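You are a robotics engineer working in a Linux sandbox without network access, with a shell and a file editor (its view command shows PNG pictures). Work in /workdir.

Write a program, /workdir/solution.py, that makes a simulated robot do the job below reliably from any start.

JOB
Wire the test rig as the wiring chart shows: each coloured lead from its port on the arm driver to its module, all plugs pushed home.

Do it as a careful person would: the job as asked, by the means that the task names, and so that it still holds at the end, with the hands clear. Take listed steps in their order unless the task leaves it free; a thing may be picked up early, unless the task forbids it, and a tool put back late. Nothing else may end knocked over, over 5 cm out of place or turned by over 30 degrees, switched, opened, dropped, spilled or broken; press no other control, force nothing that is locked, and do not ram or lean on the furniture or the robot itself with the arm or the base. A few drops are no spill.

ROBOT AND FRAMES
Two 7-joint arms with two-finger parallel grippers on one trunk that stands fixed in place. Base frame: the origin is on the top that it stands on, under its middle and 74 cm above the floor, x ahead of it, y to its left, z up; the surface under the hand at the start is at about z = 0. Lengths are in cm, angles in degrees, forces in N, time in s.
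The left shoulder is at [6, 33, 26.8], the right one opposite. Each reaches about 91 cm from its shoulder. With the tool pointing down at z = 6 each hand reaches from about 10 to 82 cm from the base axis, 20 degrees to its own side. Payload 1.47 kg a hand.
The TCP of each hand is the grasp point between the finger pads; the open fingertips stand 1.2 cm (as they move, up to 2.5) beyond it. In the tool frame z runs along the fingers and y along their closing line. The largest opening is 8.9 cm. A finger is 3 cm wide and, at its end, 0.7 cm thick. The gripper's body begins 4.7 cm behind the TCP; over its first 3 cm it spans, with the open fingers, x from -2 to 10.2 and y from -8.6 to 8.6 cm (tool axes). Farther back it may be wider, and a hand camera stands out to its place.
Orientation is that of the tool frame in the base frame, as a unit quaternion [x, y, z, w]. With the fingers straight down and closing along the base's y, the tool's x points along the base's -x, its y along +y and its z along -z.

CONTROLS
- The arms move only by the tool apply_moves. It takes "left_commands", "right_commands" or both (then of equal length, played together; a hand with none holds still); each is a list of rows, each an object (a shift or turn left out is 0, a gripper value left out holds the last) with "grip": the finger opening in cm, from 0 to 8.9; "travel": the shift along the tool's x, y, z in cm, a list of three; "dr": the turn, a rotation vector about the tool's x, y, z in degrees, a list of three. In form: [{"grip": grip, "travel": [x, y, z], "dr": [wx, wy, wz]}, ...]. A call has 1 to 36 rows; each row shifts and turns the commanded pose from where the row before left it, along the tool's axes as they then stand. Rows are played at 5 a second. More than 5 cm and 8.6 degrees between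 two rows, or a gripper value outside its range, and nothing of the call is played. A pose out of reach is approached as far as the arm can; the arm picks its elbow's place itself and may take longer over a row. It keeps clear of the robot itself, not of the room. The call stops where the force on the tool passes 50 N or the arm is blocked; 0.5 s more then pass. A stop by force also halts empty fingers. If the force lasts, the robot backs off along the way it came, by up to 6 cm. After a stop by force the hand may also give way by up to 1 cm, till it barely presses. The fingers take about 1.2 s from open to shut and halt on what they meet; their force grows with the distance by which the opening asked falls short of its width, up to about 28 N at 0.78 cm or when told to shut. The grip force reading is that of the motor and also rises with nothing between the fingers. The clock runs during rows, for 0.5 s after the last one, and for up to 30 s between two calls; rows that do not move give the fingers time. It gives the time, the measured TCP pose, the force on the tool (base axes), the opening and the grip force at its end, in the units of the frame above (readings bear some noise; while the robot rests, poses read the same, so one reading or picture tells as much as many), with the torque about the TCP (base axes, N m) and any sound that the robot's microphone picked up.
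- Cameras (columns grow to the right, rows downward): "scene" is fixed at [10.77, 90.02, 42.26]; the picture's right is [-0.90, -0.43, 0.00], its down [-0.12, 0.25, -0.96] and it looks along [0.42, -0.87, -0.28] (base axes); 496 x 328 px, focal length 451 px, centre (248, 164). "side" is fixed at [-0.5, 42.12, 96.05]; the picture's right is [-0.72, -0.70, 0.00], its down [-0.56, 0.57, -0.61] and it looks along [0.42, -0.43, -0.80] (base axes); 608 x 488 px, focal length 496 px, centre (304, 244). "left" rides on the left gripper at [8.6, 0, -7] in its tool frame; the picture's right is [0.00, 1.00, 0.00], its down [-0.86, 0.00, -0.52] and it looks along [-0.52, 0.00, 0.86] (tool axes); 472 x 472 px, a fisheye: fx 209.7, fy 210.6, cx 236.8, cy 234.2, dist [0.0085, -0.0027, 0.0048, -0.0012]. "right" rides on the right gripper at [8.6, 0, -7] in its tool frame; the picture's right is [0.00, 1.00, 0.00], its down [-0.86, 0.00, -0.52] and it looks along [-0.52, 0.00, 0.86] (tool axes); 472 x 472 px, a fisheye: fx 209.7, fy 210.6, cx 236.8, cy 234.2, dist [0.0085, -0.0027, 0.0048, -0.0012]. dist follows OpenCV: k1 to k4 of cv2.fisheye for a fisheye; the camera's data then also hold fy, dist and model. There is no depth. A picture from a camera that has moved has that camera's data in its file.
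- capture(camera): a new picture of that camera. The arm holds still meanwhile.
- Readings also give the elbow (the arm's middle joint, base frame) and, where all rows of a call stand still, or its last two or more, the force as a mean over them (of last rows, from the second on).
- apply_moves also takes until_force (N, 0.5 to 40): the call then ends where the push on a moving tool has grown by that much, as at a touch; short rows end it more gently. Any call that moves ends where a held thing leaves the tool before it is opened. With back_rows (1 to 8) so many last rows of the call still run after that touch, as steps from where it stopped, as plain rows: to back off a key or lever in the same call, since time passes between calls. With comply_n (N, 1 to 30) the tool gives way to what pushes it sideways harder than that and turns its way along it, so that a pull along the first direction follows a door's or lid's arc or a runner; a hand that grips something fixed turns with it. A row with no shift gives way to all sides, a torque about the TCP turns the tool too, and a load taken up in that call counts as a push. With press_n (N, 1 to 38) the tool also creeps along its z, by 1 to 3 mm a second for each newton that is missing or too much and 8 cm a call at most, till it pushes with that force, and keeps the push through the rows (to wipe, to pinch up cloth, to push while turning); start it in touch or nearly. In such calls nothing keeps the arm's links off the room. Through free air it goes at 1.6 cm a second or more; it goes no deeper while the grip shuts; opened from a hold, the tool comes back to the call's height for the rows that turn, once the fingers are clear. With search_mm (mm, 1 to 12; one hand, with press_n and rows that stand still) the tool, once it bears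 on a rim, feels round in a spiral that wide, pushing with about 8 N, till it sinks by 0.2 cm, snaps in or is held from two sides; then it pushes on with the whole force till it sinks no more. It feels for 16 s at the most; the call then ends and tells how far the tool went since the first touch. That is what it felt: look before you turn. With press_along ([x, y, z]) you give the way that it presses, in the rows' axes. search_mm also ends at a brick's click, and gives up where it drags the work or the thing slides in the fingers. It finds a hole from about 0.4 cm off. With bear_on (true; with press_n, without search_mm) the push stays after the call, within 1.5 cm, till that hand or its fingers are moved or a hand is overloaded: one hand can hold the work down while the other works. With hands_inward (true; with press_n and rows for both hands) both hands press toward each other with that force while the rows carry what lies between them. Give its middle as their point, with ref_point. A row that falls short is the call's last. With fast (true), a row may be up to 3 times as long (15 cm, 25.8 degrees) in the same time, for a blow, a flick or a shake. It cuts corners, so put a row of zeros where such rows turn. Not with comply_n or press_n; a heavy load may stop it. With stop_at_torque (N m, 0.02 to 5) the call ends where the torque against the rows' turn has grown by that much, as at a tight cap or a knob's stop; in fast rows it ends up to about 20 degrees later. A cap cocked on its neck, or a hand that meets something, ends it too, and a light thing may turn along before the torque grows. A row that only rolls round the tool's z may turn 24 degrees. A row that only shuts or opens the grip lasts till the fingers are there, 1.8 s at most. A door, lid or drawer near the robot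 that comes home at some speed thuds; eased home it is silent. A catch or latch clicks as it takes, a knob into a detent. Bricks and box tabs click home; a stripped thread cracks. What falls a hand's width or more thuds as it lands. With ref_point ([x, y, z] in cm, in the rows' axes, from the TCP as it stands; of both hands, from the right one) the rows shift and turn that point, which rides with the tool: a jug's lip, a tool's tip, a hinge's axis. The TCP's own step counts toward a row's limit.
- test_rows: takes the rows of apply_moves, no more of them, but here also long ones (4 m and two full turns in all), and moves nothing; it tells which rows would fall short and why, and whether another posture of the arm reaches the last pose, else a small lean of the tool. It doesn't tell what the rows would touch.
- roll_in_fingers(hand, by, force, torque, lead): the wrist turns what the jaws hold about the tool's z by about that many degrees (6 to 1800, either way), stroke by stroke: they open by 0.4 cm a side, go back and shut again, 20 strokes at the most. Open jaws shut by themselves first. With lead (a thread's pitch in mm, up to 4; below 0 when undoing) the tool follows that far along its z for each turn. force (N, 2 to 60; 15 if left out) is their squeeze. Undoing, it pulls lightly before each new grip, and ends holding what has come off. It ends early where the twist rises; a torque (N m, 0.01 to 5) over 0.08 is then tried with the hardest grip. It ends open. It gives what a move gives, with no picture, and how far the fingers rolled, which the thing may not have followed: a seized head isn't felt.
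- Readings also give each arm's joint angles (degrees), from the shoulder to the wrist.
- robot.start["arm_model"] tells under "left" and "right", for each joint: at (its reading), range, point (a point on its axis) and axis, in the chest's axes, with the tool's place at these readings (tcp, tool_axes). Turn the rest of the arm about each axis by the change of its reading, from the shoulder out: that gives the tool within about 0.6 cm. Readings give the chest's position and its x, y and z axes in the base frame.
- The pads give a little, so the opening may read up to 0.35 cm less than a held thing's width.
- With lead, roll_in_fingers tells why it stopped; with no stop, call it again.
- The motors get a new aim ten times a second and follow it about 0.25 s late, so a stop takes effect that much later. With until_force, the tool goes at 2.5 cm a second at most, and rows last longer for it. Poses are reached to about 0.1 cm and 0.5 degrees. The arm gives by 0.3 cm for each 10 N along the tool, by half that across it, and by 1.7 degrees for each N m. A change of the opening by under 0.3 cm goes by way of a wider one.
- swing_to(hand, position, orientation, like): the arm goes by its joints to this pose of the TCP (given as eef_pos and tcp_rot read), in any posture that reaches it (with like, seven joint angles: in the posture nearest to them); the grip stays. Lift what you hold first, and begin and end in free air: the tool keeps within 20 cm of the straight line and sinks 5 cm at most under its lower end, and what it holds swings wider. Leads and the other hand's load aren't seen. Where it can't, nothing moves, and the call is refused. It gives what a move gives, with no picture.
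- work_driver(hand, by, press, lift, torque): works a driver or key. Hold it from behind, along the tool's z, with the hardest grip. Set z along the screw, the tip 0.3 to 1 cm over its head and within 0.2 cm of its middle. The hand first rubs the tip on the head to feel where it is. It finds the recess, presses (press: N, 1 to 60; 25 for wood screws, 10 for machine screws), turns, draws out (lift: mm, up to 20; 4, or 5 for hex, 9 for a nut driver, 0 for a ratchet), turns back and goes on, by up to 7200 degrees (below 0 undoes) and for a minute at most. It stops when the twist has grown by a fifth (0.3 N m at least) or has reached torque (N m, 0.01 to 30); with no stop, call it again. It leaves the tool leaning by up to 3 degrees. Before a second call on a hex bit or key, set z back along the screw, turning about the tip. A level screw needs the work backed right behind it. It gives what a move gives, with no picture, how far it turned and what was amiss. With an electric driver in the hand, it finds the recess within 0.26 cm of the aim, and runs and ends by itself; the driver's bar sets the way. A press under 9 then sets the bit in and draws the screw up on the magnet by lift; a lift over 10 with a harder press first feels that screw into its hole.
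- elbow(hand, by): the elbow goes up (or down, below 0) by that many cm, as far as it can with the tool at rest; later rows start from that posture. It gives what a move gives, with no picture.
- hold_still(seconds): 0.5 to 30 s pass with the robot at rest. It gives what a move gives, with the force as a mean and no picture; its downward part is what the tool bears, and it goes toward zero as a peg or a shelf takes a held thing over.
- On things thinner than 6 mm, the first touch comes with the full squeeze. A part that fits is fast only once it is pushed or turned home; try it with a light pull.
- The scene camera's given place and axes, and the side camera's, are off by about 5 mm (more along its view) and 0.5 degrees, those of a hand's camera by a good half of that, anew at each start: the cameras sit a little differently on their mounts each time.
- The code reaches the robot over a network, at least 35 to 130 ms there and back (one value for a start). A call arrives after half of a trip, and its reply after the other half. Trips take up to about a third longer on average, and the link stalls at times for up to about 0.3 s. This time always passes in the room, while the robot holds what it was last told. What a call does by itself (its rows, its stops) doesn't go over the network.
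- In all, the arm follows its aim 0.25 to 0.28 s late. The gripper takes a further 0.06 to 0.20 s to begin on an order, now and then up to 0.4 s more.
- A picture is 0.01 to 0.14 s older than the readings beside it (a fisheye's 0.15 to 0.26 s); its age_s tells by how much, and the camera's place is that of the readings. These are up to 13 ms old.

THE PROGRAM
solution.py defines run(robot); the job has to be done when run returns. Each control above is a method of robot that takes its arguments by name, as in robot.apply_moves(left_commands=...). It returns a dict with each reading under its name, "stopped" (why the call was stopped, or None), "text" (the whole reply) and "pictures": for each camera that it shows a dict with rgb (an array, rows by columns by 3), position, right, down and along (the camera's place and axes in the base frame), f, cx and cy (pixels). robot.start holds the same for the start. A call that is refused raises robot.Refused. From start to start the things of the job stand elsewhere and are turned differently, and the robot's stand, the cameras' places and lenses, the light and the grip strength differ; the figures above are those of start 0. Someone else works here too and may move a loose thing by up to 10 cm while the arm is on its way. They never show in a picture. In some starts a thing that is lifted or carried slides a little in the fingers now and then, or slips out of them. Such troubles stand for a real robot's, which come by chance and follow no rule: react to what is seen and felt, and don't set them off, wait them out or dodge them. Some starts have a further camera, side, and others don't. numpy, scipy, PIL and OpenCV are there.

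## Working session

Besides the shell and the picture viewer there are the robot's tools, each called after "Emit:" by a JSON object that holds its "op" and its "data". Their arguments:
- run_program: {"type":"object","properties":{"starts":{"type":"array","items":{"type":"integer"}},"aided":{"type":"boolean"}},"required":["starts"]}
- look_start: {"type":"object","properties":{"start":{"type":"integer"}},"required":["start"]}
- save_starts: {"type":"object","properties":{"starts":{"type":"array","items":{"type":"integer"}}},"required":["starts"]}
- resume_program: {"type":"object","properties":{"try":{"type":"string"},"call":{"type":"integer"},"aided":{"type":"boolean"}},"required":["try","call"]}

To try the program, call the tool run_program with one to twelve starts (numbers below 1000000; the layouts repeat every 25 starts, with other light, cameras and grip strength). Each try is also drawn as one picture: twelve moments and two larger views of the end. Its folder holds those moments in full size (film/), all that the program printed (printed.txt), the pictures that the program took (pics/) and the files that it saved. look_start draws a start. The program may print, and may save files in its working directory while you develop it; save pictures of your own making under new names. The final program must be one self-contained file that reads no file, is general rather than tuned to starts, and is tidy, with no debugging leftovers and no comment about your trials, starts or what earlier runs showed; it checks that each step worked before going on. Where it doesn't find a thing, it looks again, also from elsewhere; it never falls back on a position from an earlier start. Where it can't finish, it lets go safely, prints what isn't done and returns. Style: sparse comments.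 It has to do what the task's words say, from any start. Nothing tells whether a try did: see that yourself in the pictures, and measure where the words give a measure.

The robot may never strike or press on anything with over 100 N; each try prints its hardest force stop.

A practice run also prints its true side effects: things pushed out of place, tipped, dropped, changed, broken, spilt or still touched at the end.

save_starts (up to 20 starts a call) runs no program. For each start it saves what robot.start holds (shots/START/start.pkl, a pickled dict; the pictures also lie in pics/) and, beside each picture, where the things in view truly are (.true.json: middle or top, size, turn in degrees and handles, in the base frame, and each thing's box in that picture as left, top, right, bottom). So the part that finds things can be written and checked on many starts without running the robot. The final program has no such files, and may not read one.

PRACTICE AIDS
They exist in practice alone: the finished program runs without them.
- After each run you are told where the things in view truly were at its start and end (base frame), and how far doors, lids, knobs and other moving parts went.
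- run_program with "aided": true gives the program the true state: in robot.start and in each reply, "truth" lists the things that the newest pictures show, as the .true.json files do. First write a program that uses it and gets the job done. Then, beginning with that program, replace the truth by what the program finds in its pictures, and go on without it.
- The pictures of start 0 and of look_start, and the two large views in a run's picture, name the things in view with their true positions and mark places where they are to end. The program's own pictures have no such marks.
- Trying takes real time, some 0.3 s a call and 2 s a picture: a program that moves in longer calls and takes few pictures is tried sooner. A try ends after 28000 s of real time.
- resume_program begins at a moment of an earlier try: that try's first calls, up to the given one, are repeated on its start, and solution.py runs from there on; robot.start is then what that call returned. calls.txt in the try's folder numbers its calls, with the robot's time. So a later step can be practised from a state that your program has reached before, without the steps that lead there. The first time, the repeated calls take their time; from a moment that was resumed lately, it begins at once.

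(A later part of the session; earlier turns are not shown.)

```bash
cd /workdir && cat dev/exp1.py dev/exp2.py dev/mont.py; nproc; free -g; python3 -c "import sys; print(sys.version)"; python3 -c "import numba" ; python3 -c "import skimage"; python3 -c "import scipy, cv2, numpy; print(scipy.__version__, cv2.__version__, numpy.__version__)"
```

```text
LOG=[]
_look=Hand.look
def look(self):
    self.rest()
    r=self.robot.capture(camera=self.name)
    LOG.append(dict(pic=r['pictures'][self.name],hand=self.name,width=self.width,pose=self.pose,frame=(self.frame.o,self.frame.A),tag=TAG[0],truth=r.get('truth')))
    return View(r['pictures'][self.name],self.mount,self.width)
Hand.look=look
TAG=['']
import pickle,time
np.set_printoptions(precision=2,suppress=True,linewidth=160)
def run(robot):
    H={n:Hand(robot,n) for n in('left','right')}
    L,R=H.values()
    rig=None
    def park(h): h.move([*h.pose[:2],max(h.pose[2],25),h.yaw,0],[28,h.side*50,30,0,0],grip=8.9)
    def at(x,y,z,yaw=0,pitch=0): return [*rig.out([x,y,z]),rig.yaw+yaw,pitch]
    park(R)
    L.move([38,12,27,0,0]);TAG[0]='rough';rig,sc=find_rig(L.look());print(rig.o,rig.yaw,sc)
    V=[];TAG[0]='cal'
    for h in (L,R):
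        for p in [(-6,20,9,0,15),(-7,8,10,30,0),(-7,-4,10,-30,0),(-6,-20,9,0,15)]:
            q=at(p[0],p[1]*h.side,p[2],p[3]*h.side,p[4])
            h.move(q);V.append(h.look())
        if h is L: park(L);R.move(at(-8,-20,22))
    for reach in (1.4,0.6,0.3):
        rig,g=adjust(rig,V,[L.mount,R.mount],reach)
    print('rig',rig.o,rig.yaw,g,L.mount,R.mount)
    print(robot.test_rows(right_commands=R.rows([at(-10,0,10,170)])[:30]))
    park(R)
    cur=[L]
    def use(h):
        if cur[0] is not h: park(cur[0]);cur[0]=h
        return h
    def survey():
        h=cur[0];TAG[0]='survey';t=time.time()
        h.move([*h.pose[:2],max(h.pose[2],16),h.yaw,0],grip=8.9)
        vs=[]
        for p in [(-1,20,16,0,-15),(-14,9,16,0,-15),(-1,-3,16,0,-15),(-12,-20,16,0,-15)]:
            h.move(at(*p));vs.append(h.look())
        t1=time.time();b=Bench(vs,rig);print('survey',t1-t,time.time()-t1)
        for p in b.plugs: print('   ',p.colour,p.socket,p.pose.o,'%.0f %.0f q%.2f'%(p.pose.yaw,p.pose.pitch,p.quality))
        return b
    def job(b,colour,inner,s):
        ps=[p for p in b.plugs if p.colour==colour and p.socket is None]
        if not ps: return
        p=sorted(ps,key=lambda p:p.pose.o[1]*inner)[-1]
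        P=rig*p.pose
        h=use(L if (P.o[1]>0 and P.yaw>-45) or P.yaw>45 else R)
        g=P.out([-1.95,0,0]);TAG[0]='pre'
        h.move([*h.pose[:2],max(h.pose[2],16),h.yaw,0],[*g[:2],14,P.yaw,0],[*g[:2],8,P.yaw,0],grip=3.2)
        v=h.look()
        P,ov=fit_plug([v],colour,P,(0.3,0.3,0,5,0,0));print('pre',colour,P.o,P.yaw,ov)
        g=P.out([-1.95,0,0])
        h.move([*g[:2],4.5,P.yaw,0]);h.settle([*g[:2],4.5,P.yaw,0],0.08)
        h.move([*g[:2],TIPS+0.5,P.yaw,0],step=0.5,until_force=5);print('down',h.pose,h.stopped)
        h.grip(0);TAG[0]='held0';v=h.look()
        def inhand(v,G,sp):
            Q,ov=fit_plug([v],colour,h.frame*G,sp,held=True);G=h.frame.inv()*Q;print('  inhand',G.o,'%.1f %.1f'%(G.yaw,G.pitch),np.array(ov),h.width);return G
        G=Frame([1.95,0,P.o[2]-h.pose[2]])
        G=inhand(v,G,(0.3,0.1,0,0,0,0))
        def hp(out,dz=0):
            F=rig*Frame(socket_at(s,out)+[0,0,dz])*G.inv();return [*F.o,F.yaw,F.pitch]
        ok=h.move([*h.pose[:2],11,h.yaw,0],hp(5,5),hp(2.5),step=2.5);print('carry',ok,h.stopped,h.force)
        TAG[0]='held1';v=h.look()
        inhand(v,G,(0.3,0.1,0.3,0,5,0))
        G=inhand(v,G,(0.3,0.1,0,0,0,0))
        h.move(hp(1.3));h.settle(hp(1.3));print('aligned',h.pose-hp(1.3),h.force)
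        h.sounds=''
        h.move(hp(-0.6),step=0.2,until_force=16);print('pushed',rig.into((h.frame*G).o)-socket_at(s),h.force,h.sounds,(h.stopped or '')[:60])
        TAG[0]='held2';v=h.look();inhand(v,G,(0.3,0.1,0.3,0,5,0))
        h.grip(2.6);print('open',h.pose-hp(0),h.force)
        h.move(h.pose+[-0.3,0,8,0,0])
    try:
        for colour,inner,s in ORDER:
            job(survey(),colour,inner,s)
        survey()
    finally:
        pickle.dump(dict(log=LOG,rig=(rig.o,rig.A),mount={n:h.mount for n,h in H.items()}),open('log.pkl','wb'))
ORDER=[('blue',1,1),('blue',1,5),('yellow',1,2),('yellow',1,6),('red',1,3),('red',1,0),('green',-1,4),('green',1,7)]

def run(robot):
    H={n:Hand(robot,n) for n in('left','right')}
    L,R=H.values()
    def J(h,t=''): print(t,h.name,h.pose,np.round(h.reply[h.name+'_joint angles']),h.reply[h.name+'_elbow'],h.reply[h.name+" joints allow a turn about the tool's z of"] if h.name+" joints allow a turn about the tool's z of" in h.reply else '')
    def park(h): h.move([*h.pose[:2],max(h.pose[2],25),h.yaw,0],[28,h.side*50,30,0,0],grip=8.9);J(h,'park')
    def at(x,y,z,yaw=0,pitch=0): return [*rig.out([x,y,z]),rig.yaw+yaw,pitch]
    J(L);J(R)
    park(R)
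    L.move([38,12,27,0,0]);J(L);rig,sc=find_rig(L.look());print(rig.o,rig.yaw,sc)
    V=[];h=L
    for p in [(-6,20,9,0,15),(-7,8,10,30,0),(-7,-4,10,-30,0),(-6,-20,9,0,15)]:
        h.move(at(p[0],p[1],p[2],p[3],p[4]));J(h);V.append(h.look())
    for reach in (1.4,0.6,0.3):
        rig,g=adjust(rig,V,[L.mount],reach)
    print('rig',rig.o,rig.yaw,g,L.mount)
    park(L)
    for hh in (L,R):
        try:
            hh.read(robot.swing_to(hand=hh.name,position=[34,hh.side*40,30],orientation=[0,1,0,0],like=[0,-15,0,110,0,85,-170]));J(hh,'swing')
        except robot.Refused as e: print(e)
    L.move(at(-8,10,20));J(L)
    for p in [(-6,-25,9,0,0),(-6,25,9,0,0),(-20,25,9,0,0),(-20,25,9,60,0),(-20,25,9,-60,0),(-20,0,9,-90,0),(-20,0,9,90,0),(-8,10,16,0,0)]:
        L.move(at(*p));J(L,p)
    colour='blue';P=flat(34.3,18.0,-6,0.8)*flat(1.6,0,0)
    g=P.out([-1.95,0,0])
    h.move([*g[:2],8,P.yaw,0],grip=3.2)
    v=h.look();P,ov=fit_plug([v],colour,P,(0.3,0.3,0,5,0,0));g=P.out([-1.95,0,0])
    h.move([*g[:2],4.5,P.yaw,0]);h.settle([*g[:2],4.5,P.yaw,0],0.08)
    h.move([*g[:2],TIPS+0.5,P.yaw,0],step=0.5,until_force=5)
    h.grip(0);v=h.look()
    def inhand(v,G,sp):
        Q,ov=fit_plug([v],colour,h.frame*G,sp,held=True);G=h.frame.inv()*Q;print('  inhand',G.o,'%.1f %.1f'%(G.yaw,G.pitch),np.array(ov),h.width);return G
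    G=Frame([1.95,0,0.8-h.pose[2]]);G=inhand(v,G,(0.3,0.1,0,0,0,0));inhand(v,G,(0.3,0.1,0.3,0,5,0))
    s=2
    def hp(out,dy=0,dz=0):
        F=rig*Frame(socket_at(s,out)+[0,dy,dz])*G.inv();return [*F.o,F.yaw,F.pitch]
    def where(): return rig.into((h.frame*G).o)-socket_at(s)
    h.move([*h.pose[:2],9,h.yaw,0],hp(3,0,2),hp(2.5),step=2.5)
    v=h.look();uv=spot_socket(v,rig,s,0.4);print('spot',uv,v.pixel(rig.out(socket_at(s))))
    for dy,dz,search in [(0,0,0),(0.12,0,0),(0,0.12,0),(0,-0.12,0),(-0.2,0,0),(0,0.2,0),(0,-0.2,0),(0.3,0,1),(0,-0.3,1),(-0.2,0.3,1),(0,0,2)]:
        print('TRY',dy,dz,search)
        h.move(hp(1.4,dy,dz));h.settle(hp(1.4,dy,dz),0.03);print(' aligned',where())
        if search==1:
            h.play([{'grip':0}]*5,press_n=15,search_mm=5,press_along=[-1,0,0])
        elif search==2:
            h.play([{'grip':0}]*8,press_n=15,press_along=[-1,0,0])
        else:
            h.move(hp(-0.7,dy,dz),step=0.2,until_force=14)
        print(' pushed',where(),h.force)
        v=h.look();inhand(v,G,(0.3,0.1,0.3,0,5,0))
        F=[]
        if dy==0 and dz==0:
            for i in range(12):
                h.play([{'travel':[0.2,0,0]}]);F.append((round(where()[0],2),h.force[0]))
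            print(np.array(F).T)
        h.move(hp(2.5),step=0.5)
    pickle.dump(dict(log=LOG,rig=(rig.o,rig.A),mount={n:h.mount for n,h in H.items()}),open('log.pkl','wb'))
import sys,cv2,numpy as np
def mont(ims,cols,scale=1):
    h=max(i.shape[0] for i in ims);w=max(i.shape[1] for i in ims)
    rows=(len(ims)+cols-1)//cols
    o=np.zeros((rows*h,cols*w,3),np.uint8)
    for k,i in enumerate(ims):
        if i.ndim==2:i=cv2.cvtColor(i,cv2.COLOR_GRAY2BGR)
        o[k//cols*h:k//cols*h+i.shape[0],k%cols*w:k%cols*w+i.shape[1]]=i
    if scale!=1:o=cv2.resize(o,None,fx=scale,fy=scale,interpolation=cv2.INTER_CUBIC if scale>1 else cv2.INTER_AREA)
    return o
if __name__=='__main__':
    out,cols,scale=sys.argv[1],int(sys.argv[2]),float(sys.argv[3])
    ims=[]
    for f in sys.argv[4:]:
        i=cv2.imread(f)
        if i is None: continue
        cv2.putText(i,f[-28:],(2,12),0,0.4,(0,255,255),1);ims.append(i)
    cv2.imwrite(out,mont(ims,cols,scale))
2
               total        used        free      shared  buff/cache   available
Mem:               3           0           3           0           0           3
Swap:              0           0           0
3.13.15 (main, Aug  5 2026, 12:25:43) [GCC 15.3.0]
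1.16.1 4.12.0 2.3.5Traceback (most recent call last):
  File "<string>", line 1, in <module>
    import numba
ModuleNotFoundError: No module named 'numba'
Traceback (most recent call last):
  File "<string>", line 1, in <module>
    import skimage
ModuleNotFoundError: No module named 'skimage'
```

```bash
cd /workdir && ls v shots/11 shots/11/pics runs/006_start11 runs/006_start2; cat shots/11/pics/*left.true.json | head -150; cat runs/006_start2/printed.txt | head -120
```

```text
runs/006_start11:
calls.txt
film
film.png
log.pkl
pics
printed.txt
solution.py

runs/006_start2:
calls.txt
film
film.png
log.pkl
pics
printed.txt
solution.py

shots/11:
pics
start.pkl

shots/11/pics:
000_left.json
000_left.png
000_left.true.json
000_right.json
000_right.png
000_right.true.json
000_scene.json
000_scene.png
000_scene.true.json
000_side.json
000_side.png
000_side.true.json

v:
a.png
b.png
c.png
{"time_s": 0.0, "things": [{"name": "yellow lead", "centre": [27.6, 0.7, 0.3], "corners": [[20.5, 1.7, 0.2], [20.9, -3.1, 0.2], [37.4, -1.3, 0.8], [36.2, 5.8, 0.8]], "top_z": 0.8, "box": [72, 97, 138, 187]}, {"name": "yellow plug", "centre": [38.5, 6.2, 0.8], "size": [1.6, 1.6, 5.0], "yaw": -80.0, "tilt": 90, "foot_top_z": [0.0, 1.6], "box": [121, 173, 135, 195]}, {"name": "yellow plug", "centre": [39.7, -0.9, 0.8], "size": [1.6, 1.6, 5.0], "yaw": -80.0, "tilt": 90, "foot_top_z": [0.0, 1.6], "box": [98, 181, 112, 203]}, {"name": "red lead", "centre": [27.3, -13.8, 0.3], "corners": [[20.4, -12.2, 0.2], [20.6, -17.3, 0.2], [37.1, -15.9, 0.8], [36.0, -8.8, 0.8]], "top_z": 0.8, "box": [34, 106, 92, 192]}, {"name": "red plug", "centre": [38.3, -8.4, 0.8], "size": [1.6, 1.6, 5.0], "yaw": -81.0, "tilt": 90, "foot_top_z": [0.0, 1.6], "box": [75, 178, 88, 199]}, {"name": "red plug", "centre": [39.3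, -15.6, 0.8], "size": [1.6, 1.6, 5.0], "yaw": -81.0, "tilt": 90, "foot_top_z": [0.0, 1.6], "box": [58, 185, 70, 204]}, {"name": "green lead", "centre": [27.5, 24.3, 0.3], "corners": [[20.1, 25.7, 0.2], [20.2, 22.0, 0.2], [37.2, 21.5, 0.8], [36.6, 28.7, 0.8]], "top_z": 0.8, "box": [177, 85, 229, 175]}, {"name": "green plug", "centre": [38.9, 28.9, 0.8], "size": [1.6, 1.6, 5.0], "yaw": -85.0, "tilt": 90, "foot_top_z": [0.0, 1.6], "box": [224, 170, 233, 194]}, {"name": "green plug", "centre": [39.5, 21.7, 0.8], "size": [1.6, 1.6, 5.0], "yaw": -85.0, "tilt": 90, "foot_top_z": [0.0, 1.6], "box": [190, 174, 200, 197]}, {"name": "blue lead", "centre": [22.3, 15.7, 0.3], "corners": [[14.9, 13.9, 0.2], [31.3, 11.1, 0.8], [32.0, 18.3, 0.8], [15.5, 18.9, 0.2]], "top_z": 0.8, "box": [132, 63, 188, 155]}, {"name": "blue plug", "centre": [34.3, 18.0, 0.8], "size": [1.6, 1.6, 5.0], "yaw": -96.0, "tilt": 90, "foot_top_z": [0.0, 1.6], "box": [170, 150, 181, 174]}, {"name": "blue plug", "centre": [33.5, 10.9, 0.8], "size": [1.6, 1.6, 5.0], "yaw": -96.0, "tilt": 90, "foot_top_z": [0.0, 1.6], "box": [137, 149, 149, 173]}, {"name": "folded red t-shirt", "centre": [24.0, 53.8, 3.1], "size": [21.5, 24.4, 2.1], "yaw": -89.0, "tilt": 0, "foot_top_z": [1.9, 4.3], "box": [290, 48, 420, 184]}, {"name": "rubber pad", "centre": [30.0, -30.8, 1.4], "size": [4.0, 4.0, 1.2], "yaw": -90.0, "tilt": 0, "foot_top_z": [0.8, 2.0], "box": [16, 161, 33, 181]}, {"name": "folded red t-shirt", "centre": [24.3, 54.2, 1.0], "size": [21.5, 24.4, 2.1], "yaw": -91.0, "tilt": 0, "foot_top_z": [-0.2, 2.2], "box": [299, 108, 375, 177]}, {"name": "clamp plate", "centre": [38.0, -37.0, 2.3], "size": [12.4, 4.6, 0.5], "yaw": -90.0, "tilt": 0, "foot_top_z": [2.0, 2.5], "box": [8, 189, 33, 209]}]}[41.77  7.35  0.  ] 0.0 0.7667731046676636
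rig [42.5   7.08 -0.14] 0.04902429032121433 [16, 17] [-0.12  0.28  0.21 -0.33 -0.12 -0.18] [ 0.23 -0.05 -0.31 -0.17  0.12 -0.15]
{'stopped': None, 'text': 'right hand would fall short: row 15, 16, 17, 18, 19, 20, 21, 22, 23, 24, 25 (row 15: joint 7 at its end (1 is at the shoulder); short by 0.5 cm and 5.0 degrees; another posture of the arm reaches the last pose)', 'right hand would fall short': 'row 15, 16, 17, 18, 19, 20, 21, 22, 23, 24, 25 (row 15: joint 7 at its end (1 is at the shoulder); short by 0.5 cm and 5.0 degrees; another posture of the arm reaches the last pose)', 'truth': [{'name': 'yellow lead', 'centre': [27.5, -4.1, 0.3], 'corners': [[20.4, -3.3, 0.2], [20.9, -8.1, 0.2], [37.4, -5.6, 0.8], [35.9, 1.5, 0.8]], 'top_z': 0.8}, {'name': 'yellow plug', 'centre': [38.1, 1.9, 0.8], 'size': [1.6, 1.6, 5.0], 'yaw': -78.0, 'tilt': 90, 'foot_top_z': [0.0, 1.6]}, {'name': 'yellow plug', 'centre': [39.6, -5.1, 0.8], 'size': [1.6, 1.6, 5.0], 'yaw': -78.0, 'tilt': 90, 'foot_top_z': [0.0, 1.6]}, {'name': 'red lead', 'centre': [21.7, -21.3, 0.3], 'corners': [[14.7, -21.4, 0.2], [16.5, -26.6, 0.2], [31.9, -20.4, 0.8], [28.4, -14.1, 0.8]], 'top_z': 0.8}, {'name': 'red plug', 'centre': [30.4, -13.0, 0.8], 'size': [1.6, 1.6, 5.0], 'yaw': -61.0, 'tilt': 90, 'foot_top_z': [0.0, 1.6]}, {'name': 'red plug', 'centre': [33.9, -19.3, 0.8], 'size': [1.6, 1.6, 5.0], 'yaw': -61.0, 'tilt': 90, 'foot_top_z': [0.0, 1.6]}, {'name': 'green lead', 'centre': [16.4, 20.9, 0.3], 'corners': [[9.0, 20.4, 0.2], [10.1, 16.4, 0.2], [26.4, 21.3, 0.8], [23.6, 28.0, 0.8]], 'top_z': 0.8}, {'name': 'green plug', 'centre': [25.7, 28.9, 0.8], 'size': [1.6, 1.6, 5.0], 'yaw': -67.0, 'tilt': 90, 'foot_top_z': [0.0, 1.6]}, {'name': 'green plug', 'centre': [28.5, 22.2, 0.8], 'size': [1.6, 1.6, 5.0], 'yaw': -67.0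, 'tilt': 90, 'foot_top_z': [0.0, 1.6]}, {'name': 'blue lead', 'centre': [27.8, 16.1, 0.3], 'corners': [[20.5, 17.9, 0.2], [21.0, 12.8, 0.2], [37.5, 13.4, 0.8], [36.8, 20.5, 0.8]], 'top_z': 0.8}, {'name': 'blue plug', 'centre': [39.1, 20.7, 0.8], 'size': [1.6, 1.6, 5.0], 'yaw': -85.0, 'tilt': 90, 'foot_top_z': [0.0, 1.6]}, {'name': 'blue plug', 'centre': [39.8, 13.6, 0.8], 'size': [1.6, 1.6, 5.0], 'yaw': -85.0, 'tilt': 90, 'foot_top_z': [0.0, 1.6]}, {'name': 'folded red t-shirt', 'centre': [24.0, 53.8, 3.1], 'size': [21.5, 24.4, 2.1], 'yaw': -89.0, 'tilt': 0, 'foot_top_z': [1.9, 4.3]}, {'name': 'folded red t-shirt', 'centre': [24.3, 54.2, 1.0], 'size': [21.5, 24.4, 2.1], 'yaw': -91.0, 'tilt': 0, 'foot_top_z': [-0.2, 2.2]}], 'pictures': {}}
survey 15.221461057662964 7.70853853225708
    red None [-10.89 -19.28   0.92] 29 1 q0.89
    red None [ -7.43 -25.59   0.9 ] 29 1 q0.89
    yellow None [-3.01 -4.8   0.82] 12 -0 q0.92
    yellow None [ -1.49 -11.8    0.91] 13 1 q0.91
    green None [-15.51  22.49   0.77] 25 -1 q0.90
    green None [-12.64  15.79   0.85] 24 0 q0.90
    blue None [-1.94 13.83  0.85] 6 0 q0.90
    blue None [-1.26  6.68  0.86] 6 0 q0.90
pre blue [40.51 20.96  0.71] 7.0509455830091365 [np.float64(0.8666139669062107)]
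down [38.43 20.64  2.84  7.34  0.35] None
  inhand [ 2.19  0.07 -2.12] -0.0 0.0 [0.93] 1.61
carry True None [ 0.8 -0.4 -0.1]
  inhand [ 1.99  0.07 -2.07] -0.0 -4.0 [0.95] 1.61
  inhand [ 2.13  0.08 -2.12] -0.0 0.0 [0.95] 1.61
aligned [-0.03  0.02 -0.    0.18  0.34] [ 0.5  0.4 -0.7]
pushed [-0.06  0.    0.08] [-12.9   2.2   5.6] heard: snap 
  inhand [ 1.95  0.06 -2.04] -0.0 -4.5 [0.95] 1.61
open [-0.04 -0.    0.1  -0.05 -0.46] [-0.12 -0.15  0.23]
survey 16.186287879943848 8.027146100997925
    red None [ -7.41 -25.59   0.89] 29 1 q0.89
    red None [-10.88 -19.28   0.9 ] 29 1 q0.89
    yellow None [-2.99 -4.8   0.83] 12 -0 q0.93
    yellow None [ -1.47 -11.79   0.91] 13 1 q0.91
    green None [-15.5   22.5    0.78] 25 -1 q0.90
    green None [-12.65  15.79   0.89] 24 1 q0.89
    blue 1 [-0.01 15.5   4.  ] 0 0 q0.85
    blue None [-1.24  6.66  0.87] 4 0 q0.91
pre blue [41.31 13.77  0.73] 3.2451911592112013 [np.float64(0.9538986586855402)]
down [39.33 13.56  2.89  3.55  0.34] None
  inhand [ 1.98  0.07 -2.17] -0.0 0.0 [0.94] 1.61
carry True None [ 0.4 -0.3 -0.1]
  inhand [ 2.03  0.09 -2.2 ] -0.0 2.4 [0.95] 1.61
  inhand [ 1.95  0.09 -2.17] -0.0 -0.0 [0.94] 1.61
aligned [ 0.02 -0.   -0.02  0.07 -0.34] [ 0.5 -1.1 -0.5]
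pushed [-0.23  0.03  0.01] [ 2.3  1.5 -0.2]  stopped in row 10 (left hand): the force on the tool changed
  inhand [ 2.    0.1  -2.21] -0.0 1.7 [0.94] 1.61
open [-0.46 -0.08 -0.1  -0.51  0.11] [0.34 0.54 0.45]
survey 17.753479957580566 9.646347999572754
    red None [ -7.42 -25.58   0.91] 29 1 q0.89
    red None [-10.88 -19.29   0.91] 29 1 q0.89
    yellow None [-2.97 -4.83  0.79] 12 -0 q0.93
    yellow None [ -1.48 -11.8    0.98] 13 2 q0.91
    green None [-15.51  22.52   0.73] 25 -1 q0.89
    green None [-12.63  15.81   0.79] 24 -0 q0.89
    blue 1 [ 0.  15.5  4. ] 0 0 q0.85
    blue 5 [-0.23 -6.9   4.  ] 0 0 q0.84
pre yellow [39.59  2.3   0.65] 11.695471571421427 [np.float64(0.9284983017155708)]
down [37.67  1.83  4.27 11.71 -0.06] stopped in row 3 (left hand): the force on the tool changed by as much as was asked; the commanded pose now lies on the row's line, as far along as the tool got
  inhand [ 1.96 -0.   -3.52] 0.0 -0.0 [0.] 0.0
carry True None [ 0.6  0.6 -0.1]
  inhand [ 18.46   0.04 -24.88] 0.0 -49.1 [0.] 0.0
  inhand [ 1.99 -0.01 -3.52] 0.0 -0.0 [0.] 0.0
aligned [ 0.05  0.03  0.06  0.07 -0.23] [-0.1 -0.8 -0.2]
pushed [ 0.47 -0.05 -0.03] [-3.5  1.  -0.2]  
  inhand [ 2.02 -0.02 -7.13] 0.0 -0.1 [0.] 0.0
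open [ 0.49 -0.16  0.01 -0.16  0.  ] [-3.48 -1.13 -0.09]
survey 16.752609729766846 8.306458473205566
    red None [ -7.46 -25.56   0.95] 29 1 q0.89
    red None [-10.91 -19.28   0.94] 29 1 q0.89
    yellow None [-3.42 -2.07  0.83] 18 0 q0.93
    yellow None [ -1.48 -11.88   0.84] 11 0 q0.91
    green None [-15.51  22.54   0.73] 25 -2 q0.90
    green None [-12.64  15.8    0.83] 24 0 q0.90
    blue 1 [-0.  15.5  4. ] 0 0 q0.86
    blue None [-1.31 -8.39  1.34] -30 11 q0.91
pre yellow [39.09  5.01  0.69] 18.368960598060408 []
down [37.2   4.54  2.99 18.42 -0.09] None
  inhand [ 2.14  0.08 -2.33] -0.0 -0.0 [0.93] 1.6
carry True None [-0.1  0.4  0.1]
  inhand [ 1.84  0.07 -1.99] -0.0 12.1 [0.88] 1.6
  inhand [ 2.04  0.08 -2.33] -0.0 0.0 [0.89] 1.6
aligned [-0.   -0.03 -0.02 -0.05 -0.46] [0.4 0.4 0. ]
pushed [0.02 0.01 0.  ] [-10.6   6.6   6.1] heard: snap 
  inhand [ 1.93  0.05 -2.24] -0.0 0.2 [0.92] 1.6
open [ 0.02  0.01  0.01 -0.28 -0.23] [-0.03  0.27 -0.05]
survey 17.306357383728027 7.319329738616943
    red None [ -7.44 -25.59   0.91] 29 1 q0.89
    red None [-10.9  -19.26   0.93] 29 2 q0.88
    yellow 6 [ -0.1 -15.5   4. ] 0 0 q0.87
    yellow None [ -2.43 -15.92   1.03] 16 4 q0.83
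    green None [-12.64  15.79   0.83] 24 1 q0.90
    green None [-15.51  22.51   0.75] 25 -1 q0.89
    blue 1 [-0.02 15.5   4.  ] 0 0 q0.83
    blue None [-10.87 -17.88   1.06] -56 1 q0.89
pre red [ 31.68 -12.07   0.8 ] 30.541390752699876 [np.float64(0.9176033866246066)]
down [ 29.57 -18.72  16.16  23.65   1.04] None
  inhand [  2.01   0.01 -15.51] 0.0 -0.0 [0.] 0.01
carry True None [ -5.6 -29.1  13.4]
  inhand [  9.09  -0.1  -38.2 ] -0.0 -67.9 [0.] 0.01
  inhand [  2.02   0.01 -15.51] -0.0 -0.0 [0.] 0.01
aligned [ -9.64 -27.92  -3.07  22.43   0.85] [ -3.7 -28.   13.7]
pushed [-11.26 -26.03  -3.01] [ -3.5 -30.   13.7]  
  inhand [  2.01   0.01 -22.9 ] 0.0 -0.3 [0.] 0.01
open [-10.87 -27.96  -3.17  22.64   1.24] [ -3.96 -31.6   12.7 ]
survey 13.58574891090393 29.412586212158203
    red None [ -7.23 -25.52   0.94] 30 13 q0.92
    red None [ -7.23 -25.52   0.94] 30 13 q0.92
    yellow None [-21.06 -40.34   7.16] 107 50 q0.88
    yellow None [ -1.77 -15.47   0.38] 13 14 q0.87
    green None [-16.31  18.95   2.36] 53 -13 q0.83
    green None [-16.31  18.95   2.36] 53 -13 q0.83
    blue None [-10.59 -17.5    0.5 ] -54 -2 q0.93
    blue None [-10.59 -17.5    0.5 ] -54 -2 q0.93
pre red [ 35.29 -18.46   0.8 ] 30.49500559592686 [np.float64(0.9249637213701406)]
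down [ 29.61 -18.36  16.39  22.56   1.96] None
  inhand [  1.97  -0.01 -15.95] 0.0 -0.0 [0.] 1.63
carry True None [ -9.3 -12.2  17.9]
  inhand [  7.25  -0.11 -33.83] -180.0 69.6 [0.] 1.63
  inhand [  1.99  -0.02 -15.95] 0.0 -0.0 [0.] 1.63
aligned [ -9.61 -49.46  -3.06  21.42   1.97] [-10.  -13.   17.4]
pushed [-11.33 -46.51  -2.85] [ -9.9 -13.4  17.5]  
  inhand [  1.84   0.   -24.22] 0.0 -0.4 [0.] 1.6
open [-10.9  -49.87  -3.35  22.02   2.06] [ -6.75 -20.78  14.54]
survey 16.484100103378296 32.44185972213745
    red None [ -7.25 -25.54   0.97] 31 14 q0.92
    red None [ -7.25 -25.54   0.97] 31 14 q0.92
```

View /workdir/runs/006_start11/film.png

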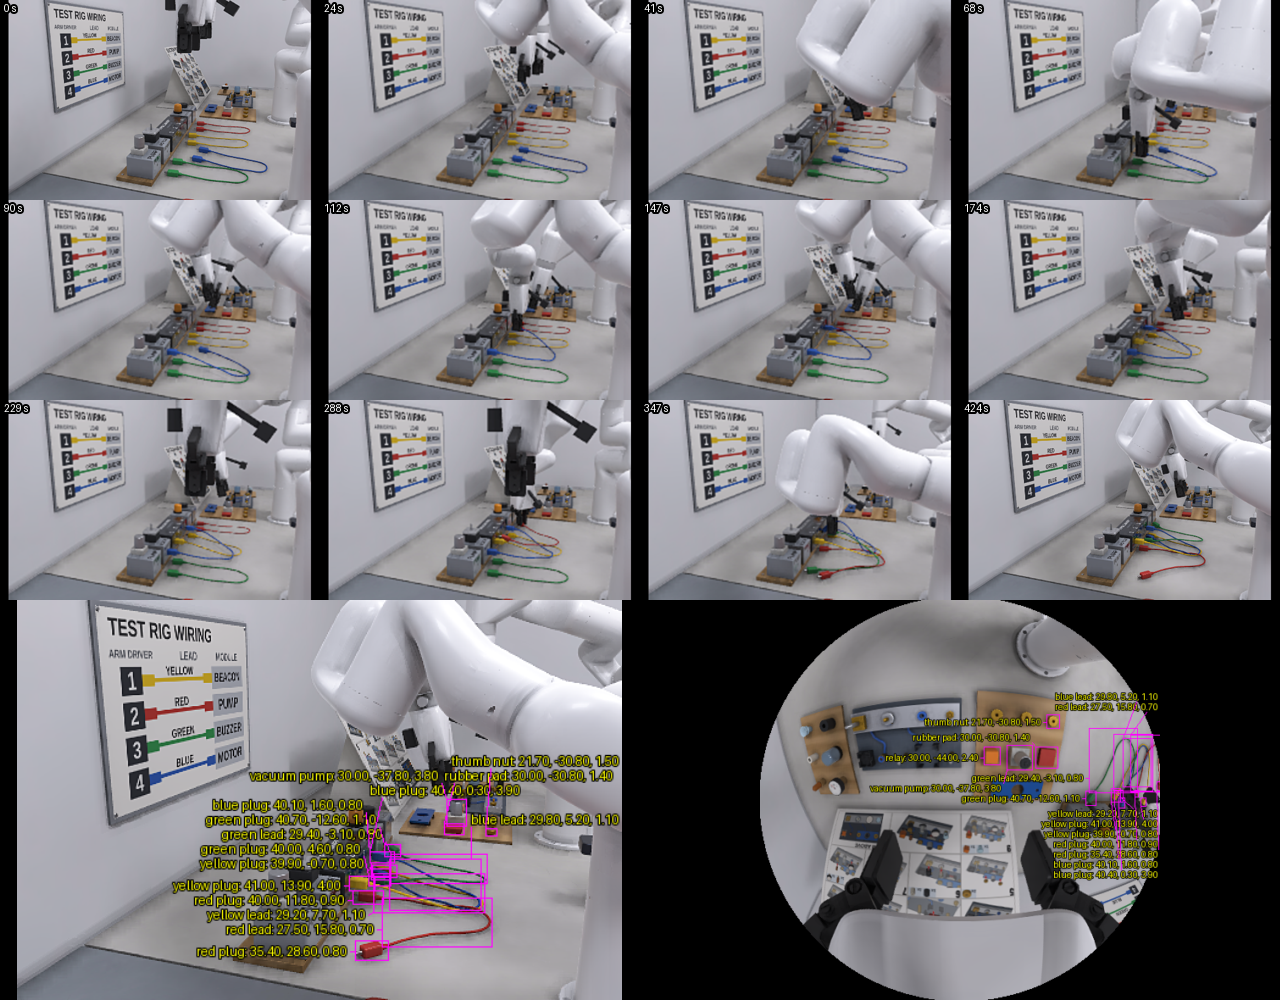

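```bash
cd /workdir && cat > dev/layouts.py <<'E'
import json,glob,numpy as np
def layout(s):
    th={}
    for f in glob.glob(f'shots/{s}/pics/*.true.json'):
        for t in json.load(open(f))['things']:
            th[(t['name'],tuple(t['centre']))]=t
    return list(th.values())
if __name__=='__main__':
    names=set()
    for s in range(25):
        L=layout(s);names|={t['name'] for t in L}
        o=''
        for c in('green','blue','yellow','red'):
            P=sorted([t for t in L if t['name']==c+' plug'],key=lambda t:-t['centre'][1])
            o+=' | '+c[0]+' '+' '.join('(%4.1f,%5.1f)'%tuple(p['centre'][:2]) for p in P)+' %3d'%(P[0]['yaw']+90)
        print('%2d'%s,o)
    print(names)
E
python3 dev/layouts.py; python3 - <<'E'
import pickle
s=pickle.load(open('/workdir/shots/0/start.pkl','rb'))
print(s.keys());print(s['arm_model']);print(s['text'])
E
cat runs/008_start11/printed.txt | head -60
```

```text
 0  | g (36.6, 28.3) (38.3, 21.3)  14 | b (31.9, 13.6) (32.1,  6.4)   2 | y (39.4,  6.4) (39.3, -0.8)  -1 | r (36.9,-14.1) (34.3,-20.8) -21
 1  | g (39.2, 28.5) (38.3, 21.3)  -7 | b (34.4, 16.1) (34.8,  8.9)   3 | y (33.2,  4.9) (35.3, -2.1)  17 | r (32.2,-12.8) (28.9,-19.3) -37
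 2  | g (25.7, 28.9) (28.5, 22.2)  23 | b (39.1, 20.7) (39.8, 13.6)   5 | y (38.1,  1.9) (39.6, -5.1)  12 | r (30.4,-13.0) (33.9,-19.3)  29
 3  | g (34.3, 35.5) (35.4, 28.4)   9 | b (45.2, 29.6) (42.0, 23.1) -26 | y (42.4,  8.9) (40.7,  1.9) -13 | r (41.2, -2.9) (40.6,-10.1)  -5
 4  | g (35.8, 32.8) (33.6, 26.0) -18 | b (41.4, 19.2) (38.6, 12.5) -23 | y (38.6,  5.4) (40.8, -1.5)  19 | r (34.0, -8.8) (30.7,-15.3) -26
 5  | g (30.8, 20.9) (30.9, 13.7)   1 | b (38.0, 13.2) (37.1,  6.1)  -7 | y (36.0,  0.3) (34.6, -6.7) -12 | r (39.0,-14.4) (38.5,-21.6)  -4
 6  | g (41.3, 28.9) (40.2, 21.7) -10 | b (40.1, 16.0) (39.5,  8.9)  -5 | y (44.9,  0.7) (42.9, -6.2) -16 | r (31.1,  0.5) (28.7, -6.3) -18
 7  | g (39.3, 38.6) (35.4, 32.6) -33 | b (45.2, 20.7) (42.6, 14.0) -22 | y (43.0,  6.8) (39.4,  0.6) -31 | r (44.6,-10.6) (45.5,-17.7)   7
 8  | g (38.5, 20.7) (36.8, 13.5)   1 | b (36.7, 24.3) (38.8, 17.4)   5 | y (37.3,  4.6) (37.5, -2.6)   2 | r (28.4, -8.6) (26.5,-15.6) -15
 9  | g (38.3, 31.5) (38.1, 24.3)  -2 | b (28.8, 13.2) (30.5,  6.2)  14 | y (37.3,  6.2) (39.6, -0.6)  18 | r (21.7,  0.8) (23.8, -6.1)  17
10  | g (37.5, 30.9) (35.6, 24.0) -15 | b (39.4, 18.9) (38.4, 11.8)  -8 | y (30.0,  1.1) (33.2, -5.4)  26 | r (23.8, -7.5) (25.2,-14.6)  11
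11  | g (38.9, 28.9) (39.5, 21.7)   5 | b (34.3, 18.0) (33.5, 10.9)  -6 | y (38.5,  6.2) (39.7, -0.9)  10 | r (38.3, -8.4) (39.3,-15.6)   9
12  | g (34.2, 34.1) (35.5, 27.2)  12 | b (39.6, 21.5) (35.6, 15.5) -32 | y (34.5,  0.4) (38.5, -5.7)  29 | r (38.9,-14.2) (35.4,-20.5) -22
13  | g (20.0, 21.7) (22.5, 14.8)  12 | b (31.1, 17.0) (30.1,  9.9)  -8 | y (29.6,  4.2) (32.5, -2.4)  24 | r (24.0, -6.9) (28.4,-12.7)  37
14  | g (32.9, 37.5) (36.0, 31.0)  25 | b (31.6, 21.0) (30.3, 13.9) -11 | y (35.7,  9.3) (34.1,  2.3) -13 | r (32.5, -5.8) (31.2,-12.9) -10
15  | g (36.3, 38.5) (38.8, 31.7)  20 | b (41.6, 23.4) (45.2, 17.2)  33 | y (37.0, 10.3) (39.2,  3.1)  19 | r (37.6, -9.0) (40.7,-15.5)  26
16  | g (43.0, 35.8) (42.4, 28.6)  -5 | b (34.6, 13.2) (35.6,  6.0)   8 | y (40.3,  1.5) (41.1, -5.5)  12 | r (40.3,-14.6) (38.2,-21.5) -18
17  | g (37.4, 33.9) (36.8, 26.7)  -5 | b (34.0, 19.8) (37.2, 13.4)  26 | y (34.5,  0.9) (37.7, -5.6)  26 | r (31.4,-13.8) (33.1,-20.9)  13
18  | g (26.4, 31.9) (30.3, 25.7)  31 | b (34.0, 19.2) (29.4, 13.3) -37 | y (24.2,  5.6) (25.9, -0.1)  22 | r (27.7, -7.3) (24.9,-13.8) -24
19  | g (37.2, 29.8) (38.6, 22.7)  11 | b (29.1,  7.8) (29.7,  0.6)   7 | y (37.1,  3.9) (39.7, -2.8)  21 | r (36.5, -8.3) (32.2,-14.1) -36
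20  | g (27.4, 28.8) (30.9, 22.6)  26 | b (31.4, 15.2) (28.0,  8.7) -29 | y (36.1,  6.5) (36.0, -0.7)   0 | r (33.4, -9.5) (35.7,-16.3)  19
21  | g (35.1, 37.5) (38.7, 31.2)  30 | b (38.8, 17.6) (42.7, 11.5)  33 | y (38.6,  5.7) (37.7, -0.8)   5 | r (37.1, -8.1) (33.2,-14.0) -31
22  | g (35.2, 41.3) (33.5, 34.3) -14 | b (34.4, 16.8) (36.5,  9.9)  18 | y (43.3, 16.2) (43.8,  9.0)   4 | r (34.1,  4.0) (35.7, -3.0)  13
23  | g (26.1, 30.1) (28.6, 23.3)  20 | b (37.2, 20.8) (34.7, 14.0) -20 | y (31.9,  2.6) (29.4, -4.1) -20 | r (35.1,-15.4) (37.9,-22.0)  23
24  | g (37.0, 35.2) (36.7, 28.0)  -3 | b (32.9, 15.5) (33.7,  8.4)   6 | y (29.5,  3.3) (32.5, -3.3)  25 | r (32.2,-11.7) (35.8,-17.9)  30
{'thumb nut', 'rubber pad', 'green lead', 'red lead', 'clamp plate', 'yellow lead', 'vacuum pump', 'yellow plug', 'blue plug', 'green plug', 'red plug', 'blue lead', 'folded red t-shirt'}
dict_keys(['stopped', 'text', 'clock', 'left_eef_pos', 'left_tcp_rot', 'left_contact_force', 'left_ft_torque', 'left_width', 'left_finger_force', 'left_joint angles', 'left_elbow', 'right_eef_pos', 'right_tcp_rot', 'right_contact_force', 'right_ft_torque', 'right_width', 'right_finger_force', 'right_joint angles', 'right_elbow', 'chest position', 'chest axes', 'pictures', 'arm_model'])
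{'left': {'at': [73.13, -42.54, -42.72, 128.37, -27.39, 86.07, -139.04], 'range': [[-175.0, 175.0], [-116.0, 118.0], [-175.0, 175.0], [-3.0, 181.0], [-175.0, 175.0], [-95.0, 178.0], [-175.0, 175.0]], 'point': [[6.0, 33.0, 0.0], [6.0, 33.0, 0.0], [0.25, 51.96, 21.59], [4.48, 50.27, 24.2], [33.0, 30.28, 28.74], [33.0, 30.28, 28.74], [38.75, 25.3, 19.05]], 'axis': [[0.0, 0.0, -1.0], [0.957, 0.2902, 0.0], [0.1962, -0.647, -0.7368], [0.558, 0.6916, -0.4587], [-0.754, 0.6534, 0.0679], [0.6549, 0.7557, 0.0004], [-0.0007, 0.0, 1.0]], 'slides': [False, False, False, False, False, False, False], 'tcp': [38.76, 25.3, 4.07], 'tool_axes': [[-1.0, -0.0009, -0.0007], [-0.0009, 1.0, 0.0], [0.0007, 0.0, -1.0]]}, 'right': {'at': [10.34, 5.96, 23.11, 91.52, -2.35, 82.99, -146.41], 'range': [[-175.0, 175.0], [-116.0, 118.0], [-175.0, 175.0], [-3.0, 181.0], [-175.0, 175.0], [-95.0, 178.0], [-175.0, 175.0]], 'point': [[6.0, -33.0, 0.0], [6.0, -33.0, 0.0], [8.99, -32.45, 29.15], [13.35, -29.57, 28.64], [42.62, -10.48, 32.15], [42.62, -10.48, 32.15], [48.95, -6.28, 22.46]], 'axis': [[0.0, 0.0, 1.0], [-0.1795, 0.9838, 0.0], [0.1022, 0.0186, 0.9946], [-0.5491, 0.8348, 0.0408], [0.8265, 0.5496, -0.1219], [-0.5537, 0.8327, 0.0], [0.0001, 0.0001, -1.0]], 'slides': [False, False, False, False, False, False, False], 'tcp': [48.95, -6.27, 7.48], 'tool_axes': [[-1.0, -0.0005, -0.0001], [-0.0005, 1.0, 0.0001], [0.0001, 0.0001, -1.0]]}}
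clock: 0.0
left_eef_pos: [38.75, 25.33, 30.88]
left_tcp_rot: [-0.001, 1.0, 0.0, 0.0]
left_contact_force: [0.5, 1.0, 0.7]
left_ft_torque: [-0.02, -0.04, 0.02]
left_width: 8.89
left_finger_force: 0.0
left_joint angles: [73.1, -42.5, -42.7, 128.4, -27.4, 86.1, -139.0]
left_elbow: [4.35, 50.3, 50.88]
right_eef_pos: [48.96, -6.27, 34.27]
right_tcp_rot: [0.0, 1.0, 0.0, 0.0]
right_contact_force: [-0.6, 1.3, 0.3]
right_ft_torque: [0.0, 0.02, -0.01]
right_width: 8.88
right_finger_force: 0.0
right_joint angles: [10.3, 6.0, 23.1, 91.5, -2.4, 83.0, -146.4]
right_elbow: [13.42, -29.7, 55.66]
chest position: [0.01, 0.01, 26.81]
chest axes: [[1.0, 0.0004, 0.0], [-0.0004, 1.0, 0.0], [0.0, 0.0, 1.0]]
 left [34.95 30.34 35.03  0.    0.  ] [  80.  -59.  -40.  126.  -34.  104. -133.] [5.26, 56.35, 45.56] 
 right [37.92 -9.8  37.22  0.    0.  ] [  47.  -16.   -9.  109.   -2.   86. -142.] [4.6, -35.59, 56.2] 
park right [ 27.9  -50.08  30.03   0.     0.  ] [  45.  -74.  -42.  134.  -43.  108. -165.] [-10.62, -54.58, 38.71] [360.0, -50.0]
 left [38.07 12.09 27.03  0.    0.  ] [ 100.  -35.  -54.  127.  -29.   78. -121.] [12.42, 46.35, 52.4] [90.0, -320.0]
[42.28  6.84  0.  ] 0.0 0.7573806047439575
 left [36.27 26.74  8.92  0.13 14.93] [  68.  -49.  -66.  166.  -73.   48. -117.] [2.69, 54.05, 47.72] [60.0, -360.0]
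 left [35.13 14.88 10.04 29.8   0.06] [100. -30. -70. 150. -39.  49. -88.] [12.84, 45.16, 53.18] [100.0, -290.0]
 left [ 35.37   2.87  10.03 -29.91   0.08] [ 142.  -33.  -93.  134.  -44.   52. -132.] [22.02, 39.06, 51.41] [50.0, -330.0]
      # 18.6 left ['left hand out of reach, approached as far as the arm can: row 5 (row 5: joint 1 at its end (1 is at the shoulder); short by 0.7 cm and 1.0 degrees)'] [ 36.27 -12.51   9.13  -1.2   14.03] [175. -72. -91. 111. -88.  86. -75.]
 left [ 36.27 -12.51   9.13  -1.2   14.03] [175. -72. -91. 111. -88.  86. -75.] [34.14, 30.13, 35.73] [100.0, -250.0]
rig [42.46  6.9   0.  ] -0.01679501270251543 [19] [ 0.21  0.15 -0.36 -0.04 -0.11  0.03]
      # 21.6 left ['left hand out of reach, approached as far as the arm can: row 4 (row 4: joint 1 at its end (1 is at the shoulder); short by 3.5 cm and 3.0 degrees)'] [ 36.4  -12.62  21.54  -0.8    2.98] [175. -50. -93.  98. -53.  82. -91.]
park left [35.87 -8.46 21.79 -0.9   3.21] [164. -48. -86. 107. -52.  81. -91.] [28.37, 33.68, 46.48] [90.0, -280.0]
swing left [33.99 40.   29.94 -0.11  0.  ] [  32.  -47.  -32.  137.  -22.   86. -169.] [-8.3, 45.1, 50.39] 
swing right [ 33.93 -40.06  29.96   0.     0.23] [  32.  -47.  -32.  137.  -23.   86. -169.] [-8.39, -44.9, 49.87] 
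 left [34.48 16.82 19.95 -0.11 -0.11] [  50.  -28.  -19.  146.  -10.   60. -142.] [1.52, 41.08, 54.96] [80.0, -360.0]
(-6, -25, 9, 0, 0) left [ 36.73 -18.16   9.14   0.11  -0.  ] [  65.   33.   -7.   95.    5.   52. -124.] [15.41, 14.95, 48.77] [80.0, -330.0]
(-6, 25, 9, 0, 0) left [36.23 32.    8.97  0.    0.  ] [  33.  -21.  -34.  161.  -19.   39. -164.] [1.74, 39.02, 55.62] [40.0, -360.0]
      # 36.6 left ["left hand out of reach, approached as far as the arm can: row 4 (row 4: the arm would meet the robot's body; short by 0.9 cm and 0.0 degrees)"] [23.55 32.01  8.96  0.11  0.34] [  31.  -71.  -43.  181.  -43.   70. -148.]
(-20, 25, 9, 0, 0) left [23.55 32.01  8.96  0.11  0.34] [  31.  -71.  -43.  181.  -43.   70. -148.] [-14.43, 49.83, 40.08] [0.0, -320.0]
      # 37.4 left ["left hand out of reach, approached as far as the arm can: row 1 (row 1: the arm would meet the robot's body; short by 0.1 cm and 6.0 degrees)"] [23.55 32.02  8.96  0.57  0.23] [  32.  -70.  -42.  181.  -43.   70. -147.]
(-20, 25, 9, 60, 0) left [23.55 32.02  8.96  0.57  0.23] [  32.  -70.  -42.  181.  -43.   70. -147.] [-14.53, 49.73, 40.31] [0.0, -320.0]
      # 38.2 left ["left hand out of reach, approached as far as the arm can: row 1 (row 1: the arm would meet the robot's body; short by 0.1 cm and 6.0 degrees)"] [23.54 32.01  8.95 -0.34  0.23] [  32.  -70.  -43.  181.  -43.   70. -148.]
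(-20, 25, 9, -60, 0) left [23.54 32.01  8.95 -0.34  0.23] [  32.  -70.  -43.  181.  -43.   70. -148.] [-14.46, 49.66, 40.25] [0.0, -320.0]
(-20, 0, 9, -90, 0) left [ 22.45   6.92   9.03 -89.84  -0.  ] [ 123.  -41.  -69.  156.  -50.   53. -175.] [19.95, 45.31, 50.2] [10.0, -360.0]
(-20, 0, 9, 90, 0) left [22.37  6.8   9.   90.    0.08] [ 94. -21. -39. 159. -21.  39. -17.] [9.81, 39.58, 55.63] [190.0, -210.0]
(-8, 10, 16, 0, 0) left [34.48 17.01 15.96 -0.23  0.  ] [  94.  -47.  -60.  148.  -43.   67. -116.] [12.18, 52.19, 48.54] [70.0, -330.0]
  inhand [ 1.93 -0.05 -2.18] 0.0 0.0 [0.94] 1.61
  inhand [ 1.88 -0.05 -2.15] -0.0 -1.2 [0.93] 1.61
spot None [233.53 317.64]
TRY 0 0 0
 aligned [-1.43 -0.02  0.01]
      # 69.0 left ['heard: snap'] [40.58 13.89  6.15  0.   -0.46] [ 126.  -34.  -98.  140.  -49.   48. -115.]
 pushed [ 0.03  0.06 -0.05] [-10.7   2.4   2.4]
  inhand [ 1.86 -0.06 -2.14] 0.0 2.5 [0.94] 1.61
      # 75.8 left ['heard: pop'] [39.76 13.87  6.1   0.11  0.23] [ 124.  -34.  -96.  142.  -50.   46. -114.]
[[ 0.03  0.03  0.03  0.02 -0.02 -0.16 -0.76 -0.84 -1.11 -1.41 -1.58 -1.79]
 [-9.3  -4.4   0.    3.9   8.1   8.   -0.1   0.   -0.4  -0.1   0.2  -0.1 ]]
TRY 0.12 0 0
 aligned [-1.38  0.13 -0.06]
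      # 87.0 left ['heard: snap'] [40.62 13.91  6.2  -0.23 -1.15] [ 125.  -35.  -98.  140.  -49.   48. -116.]
 pushed [ 0.04  0.06 -0.02] [-11.   -1.4   2.4]
  inhand [ 1.88 -0.07 -2.13] 0.0 2.0 [0.94] 1.61
      # 90.1 left ['heard: pop'] [38.73 13.98  6.19  0.46  1.03] [ 121.  -33.  -93.  145.  -51.   45. -112.]
TRY 0 0.12 0
 aligned [-1.38  0.    0.05]
      # 96.1 left ['heard: snap'] [40.65 13.9   6.21  0.12 -0.57] [ 126.  -34.  -98.  140.  -49.   48. -115.]
 pushed [0.1  0.07 0.01] [-10.1   1.6  -0.2]
  inhand [ 1.84 -0.08 -2.18] 0.0 1.8 [0.94] 1.61
      # 99.4 left ['heard: pop'] [38.6  13.75  6.32  0.12  0.46] [ 121.  -33.  -93.  144.  -50.   46. -113.]
TRY 0 -0.12 0
 aligned [-1.44  0.04 -0.2 ]
      # 104.2 left ["stopped in row 5 (left hand): the force on the tool changed by as much as was asked; the commanded pose now lies on the row's line, as far along as the tool got"] [39.69 13.89  6.13  0.11  0.  ] [ 124.  -34.  -96.  142.  -50.   47. -114.]
 pushed [-0.84  0.06 -0.05] [0.3 1.7 2.4]
  inhand [ 1.88 -0.06 -2.17] 0.0 2.1 [0.94] 1.61
TRY -0.2 0 0
 aligned [-1.38 -0.21  0.01]
      # 112.4 left ["stopped in row 8 (left hand): the force on the tool changed by as much as was asked; the commanded pose now lies on the row's line, as far along as the tool got"] [39.88 13.84  6.13  0.34 -0.11] [ 124.  -34.  -96.  142.  -50.   47. -114.]
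 pushed [-0.66  0.01 -0.05] [-2.9  5.5  4.6]
  inhand [ 1.82 -0.04 -2.15] 0.0 2.0 [0.94] 1.61
```

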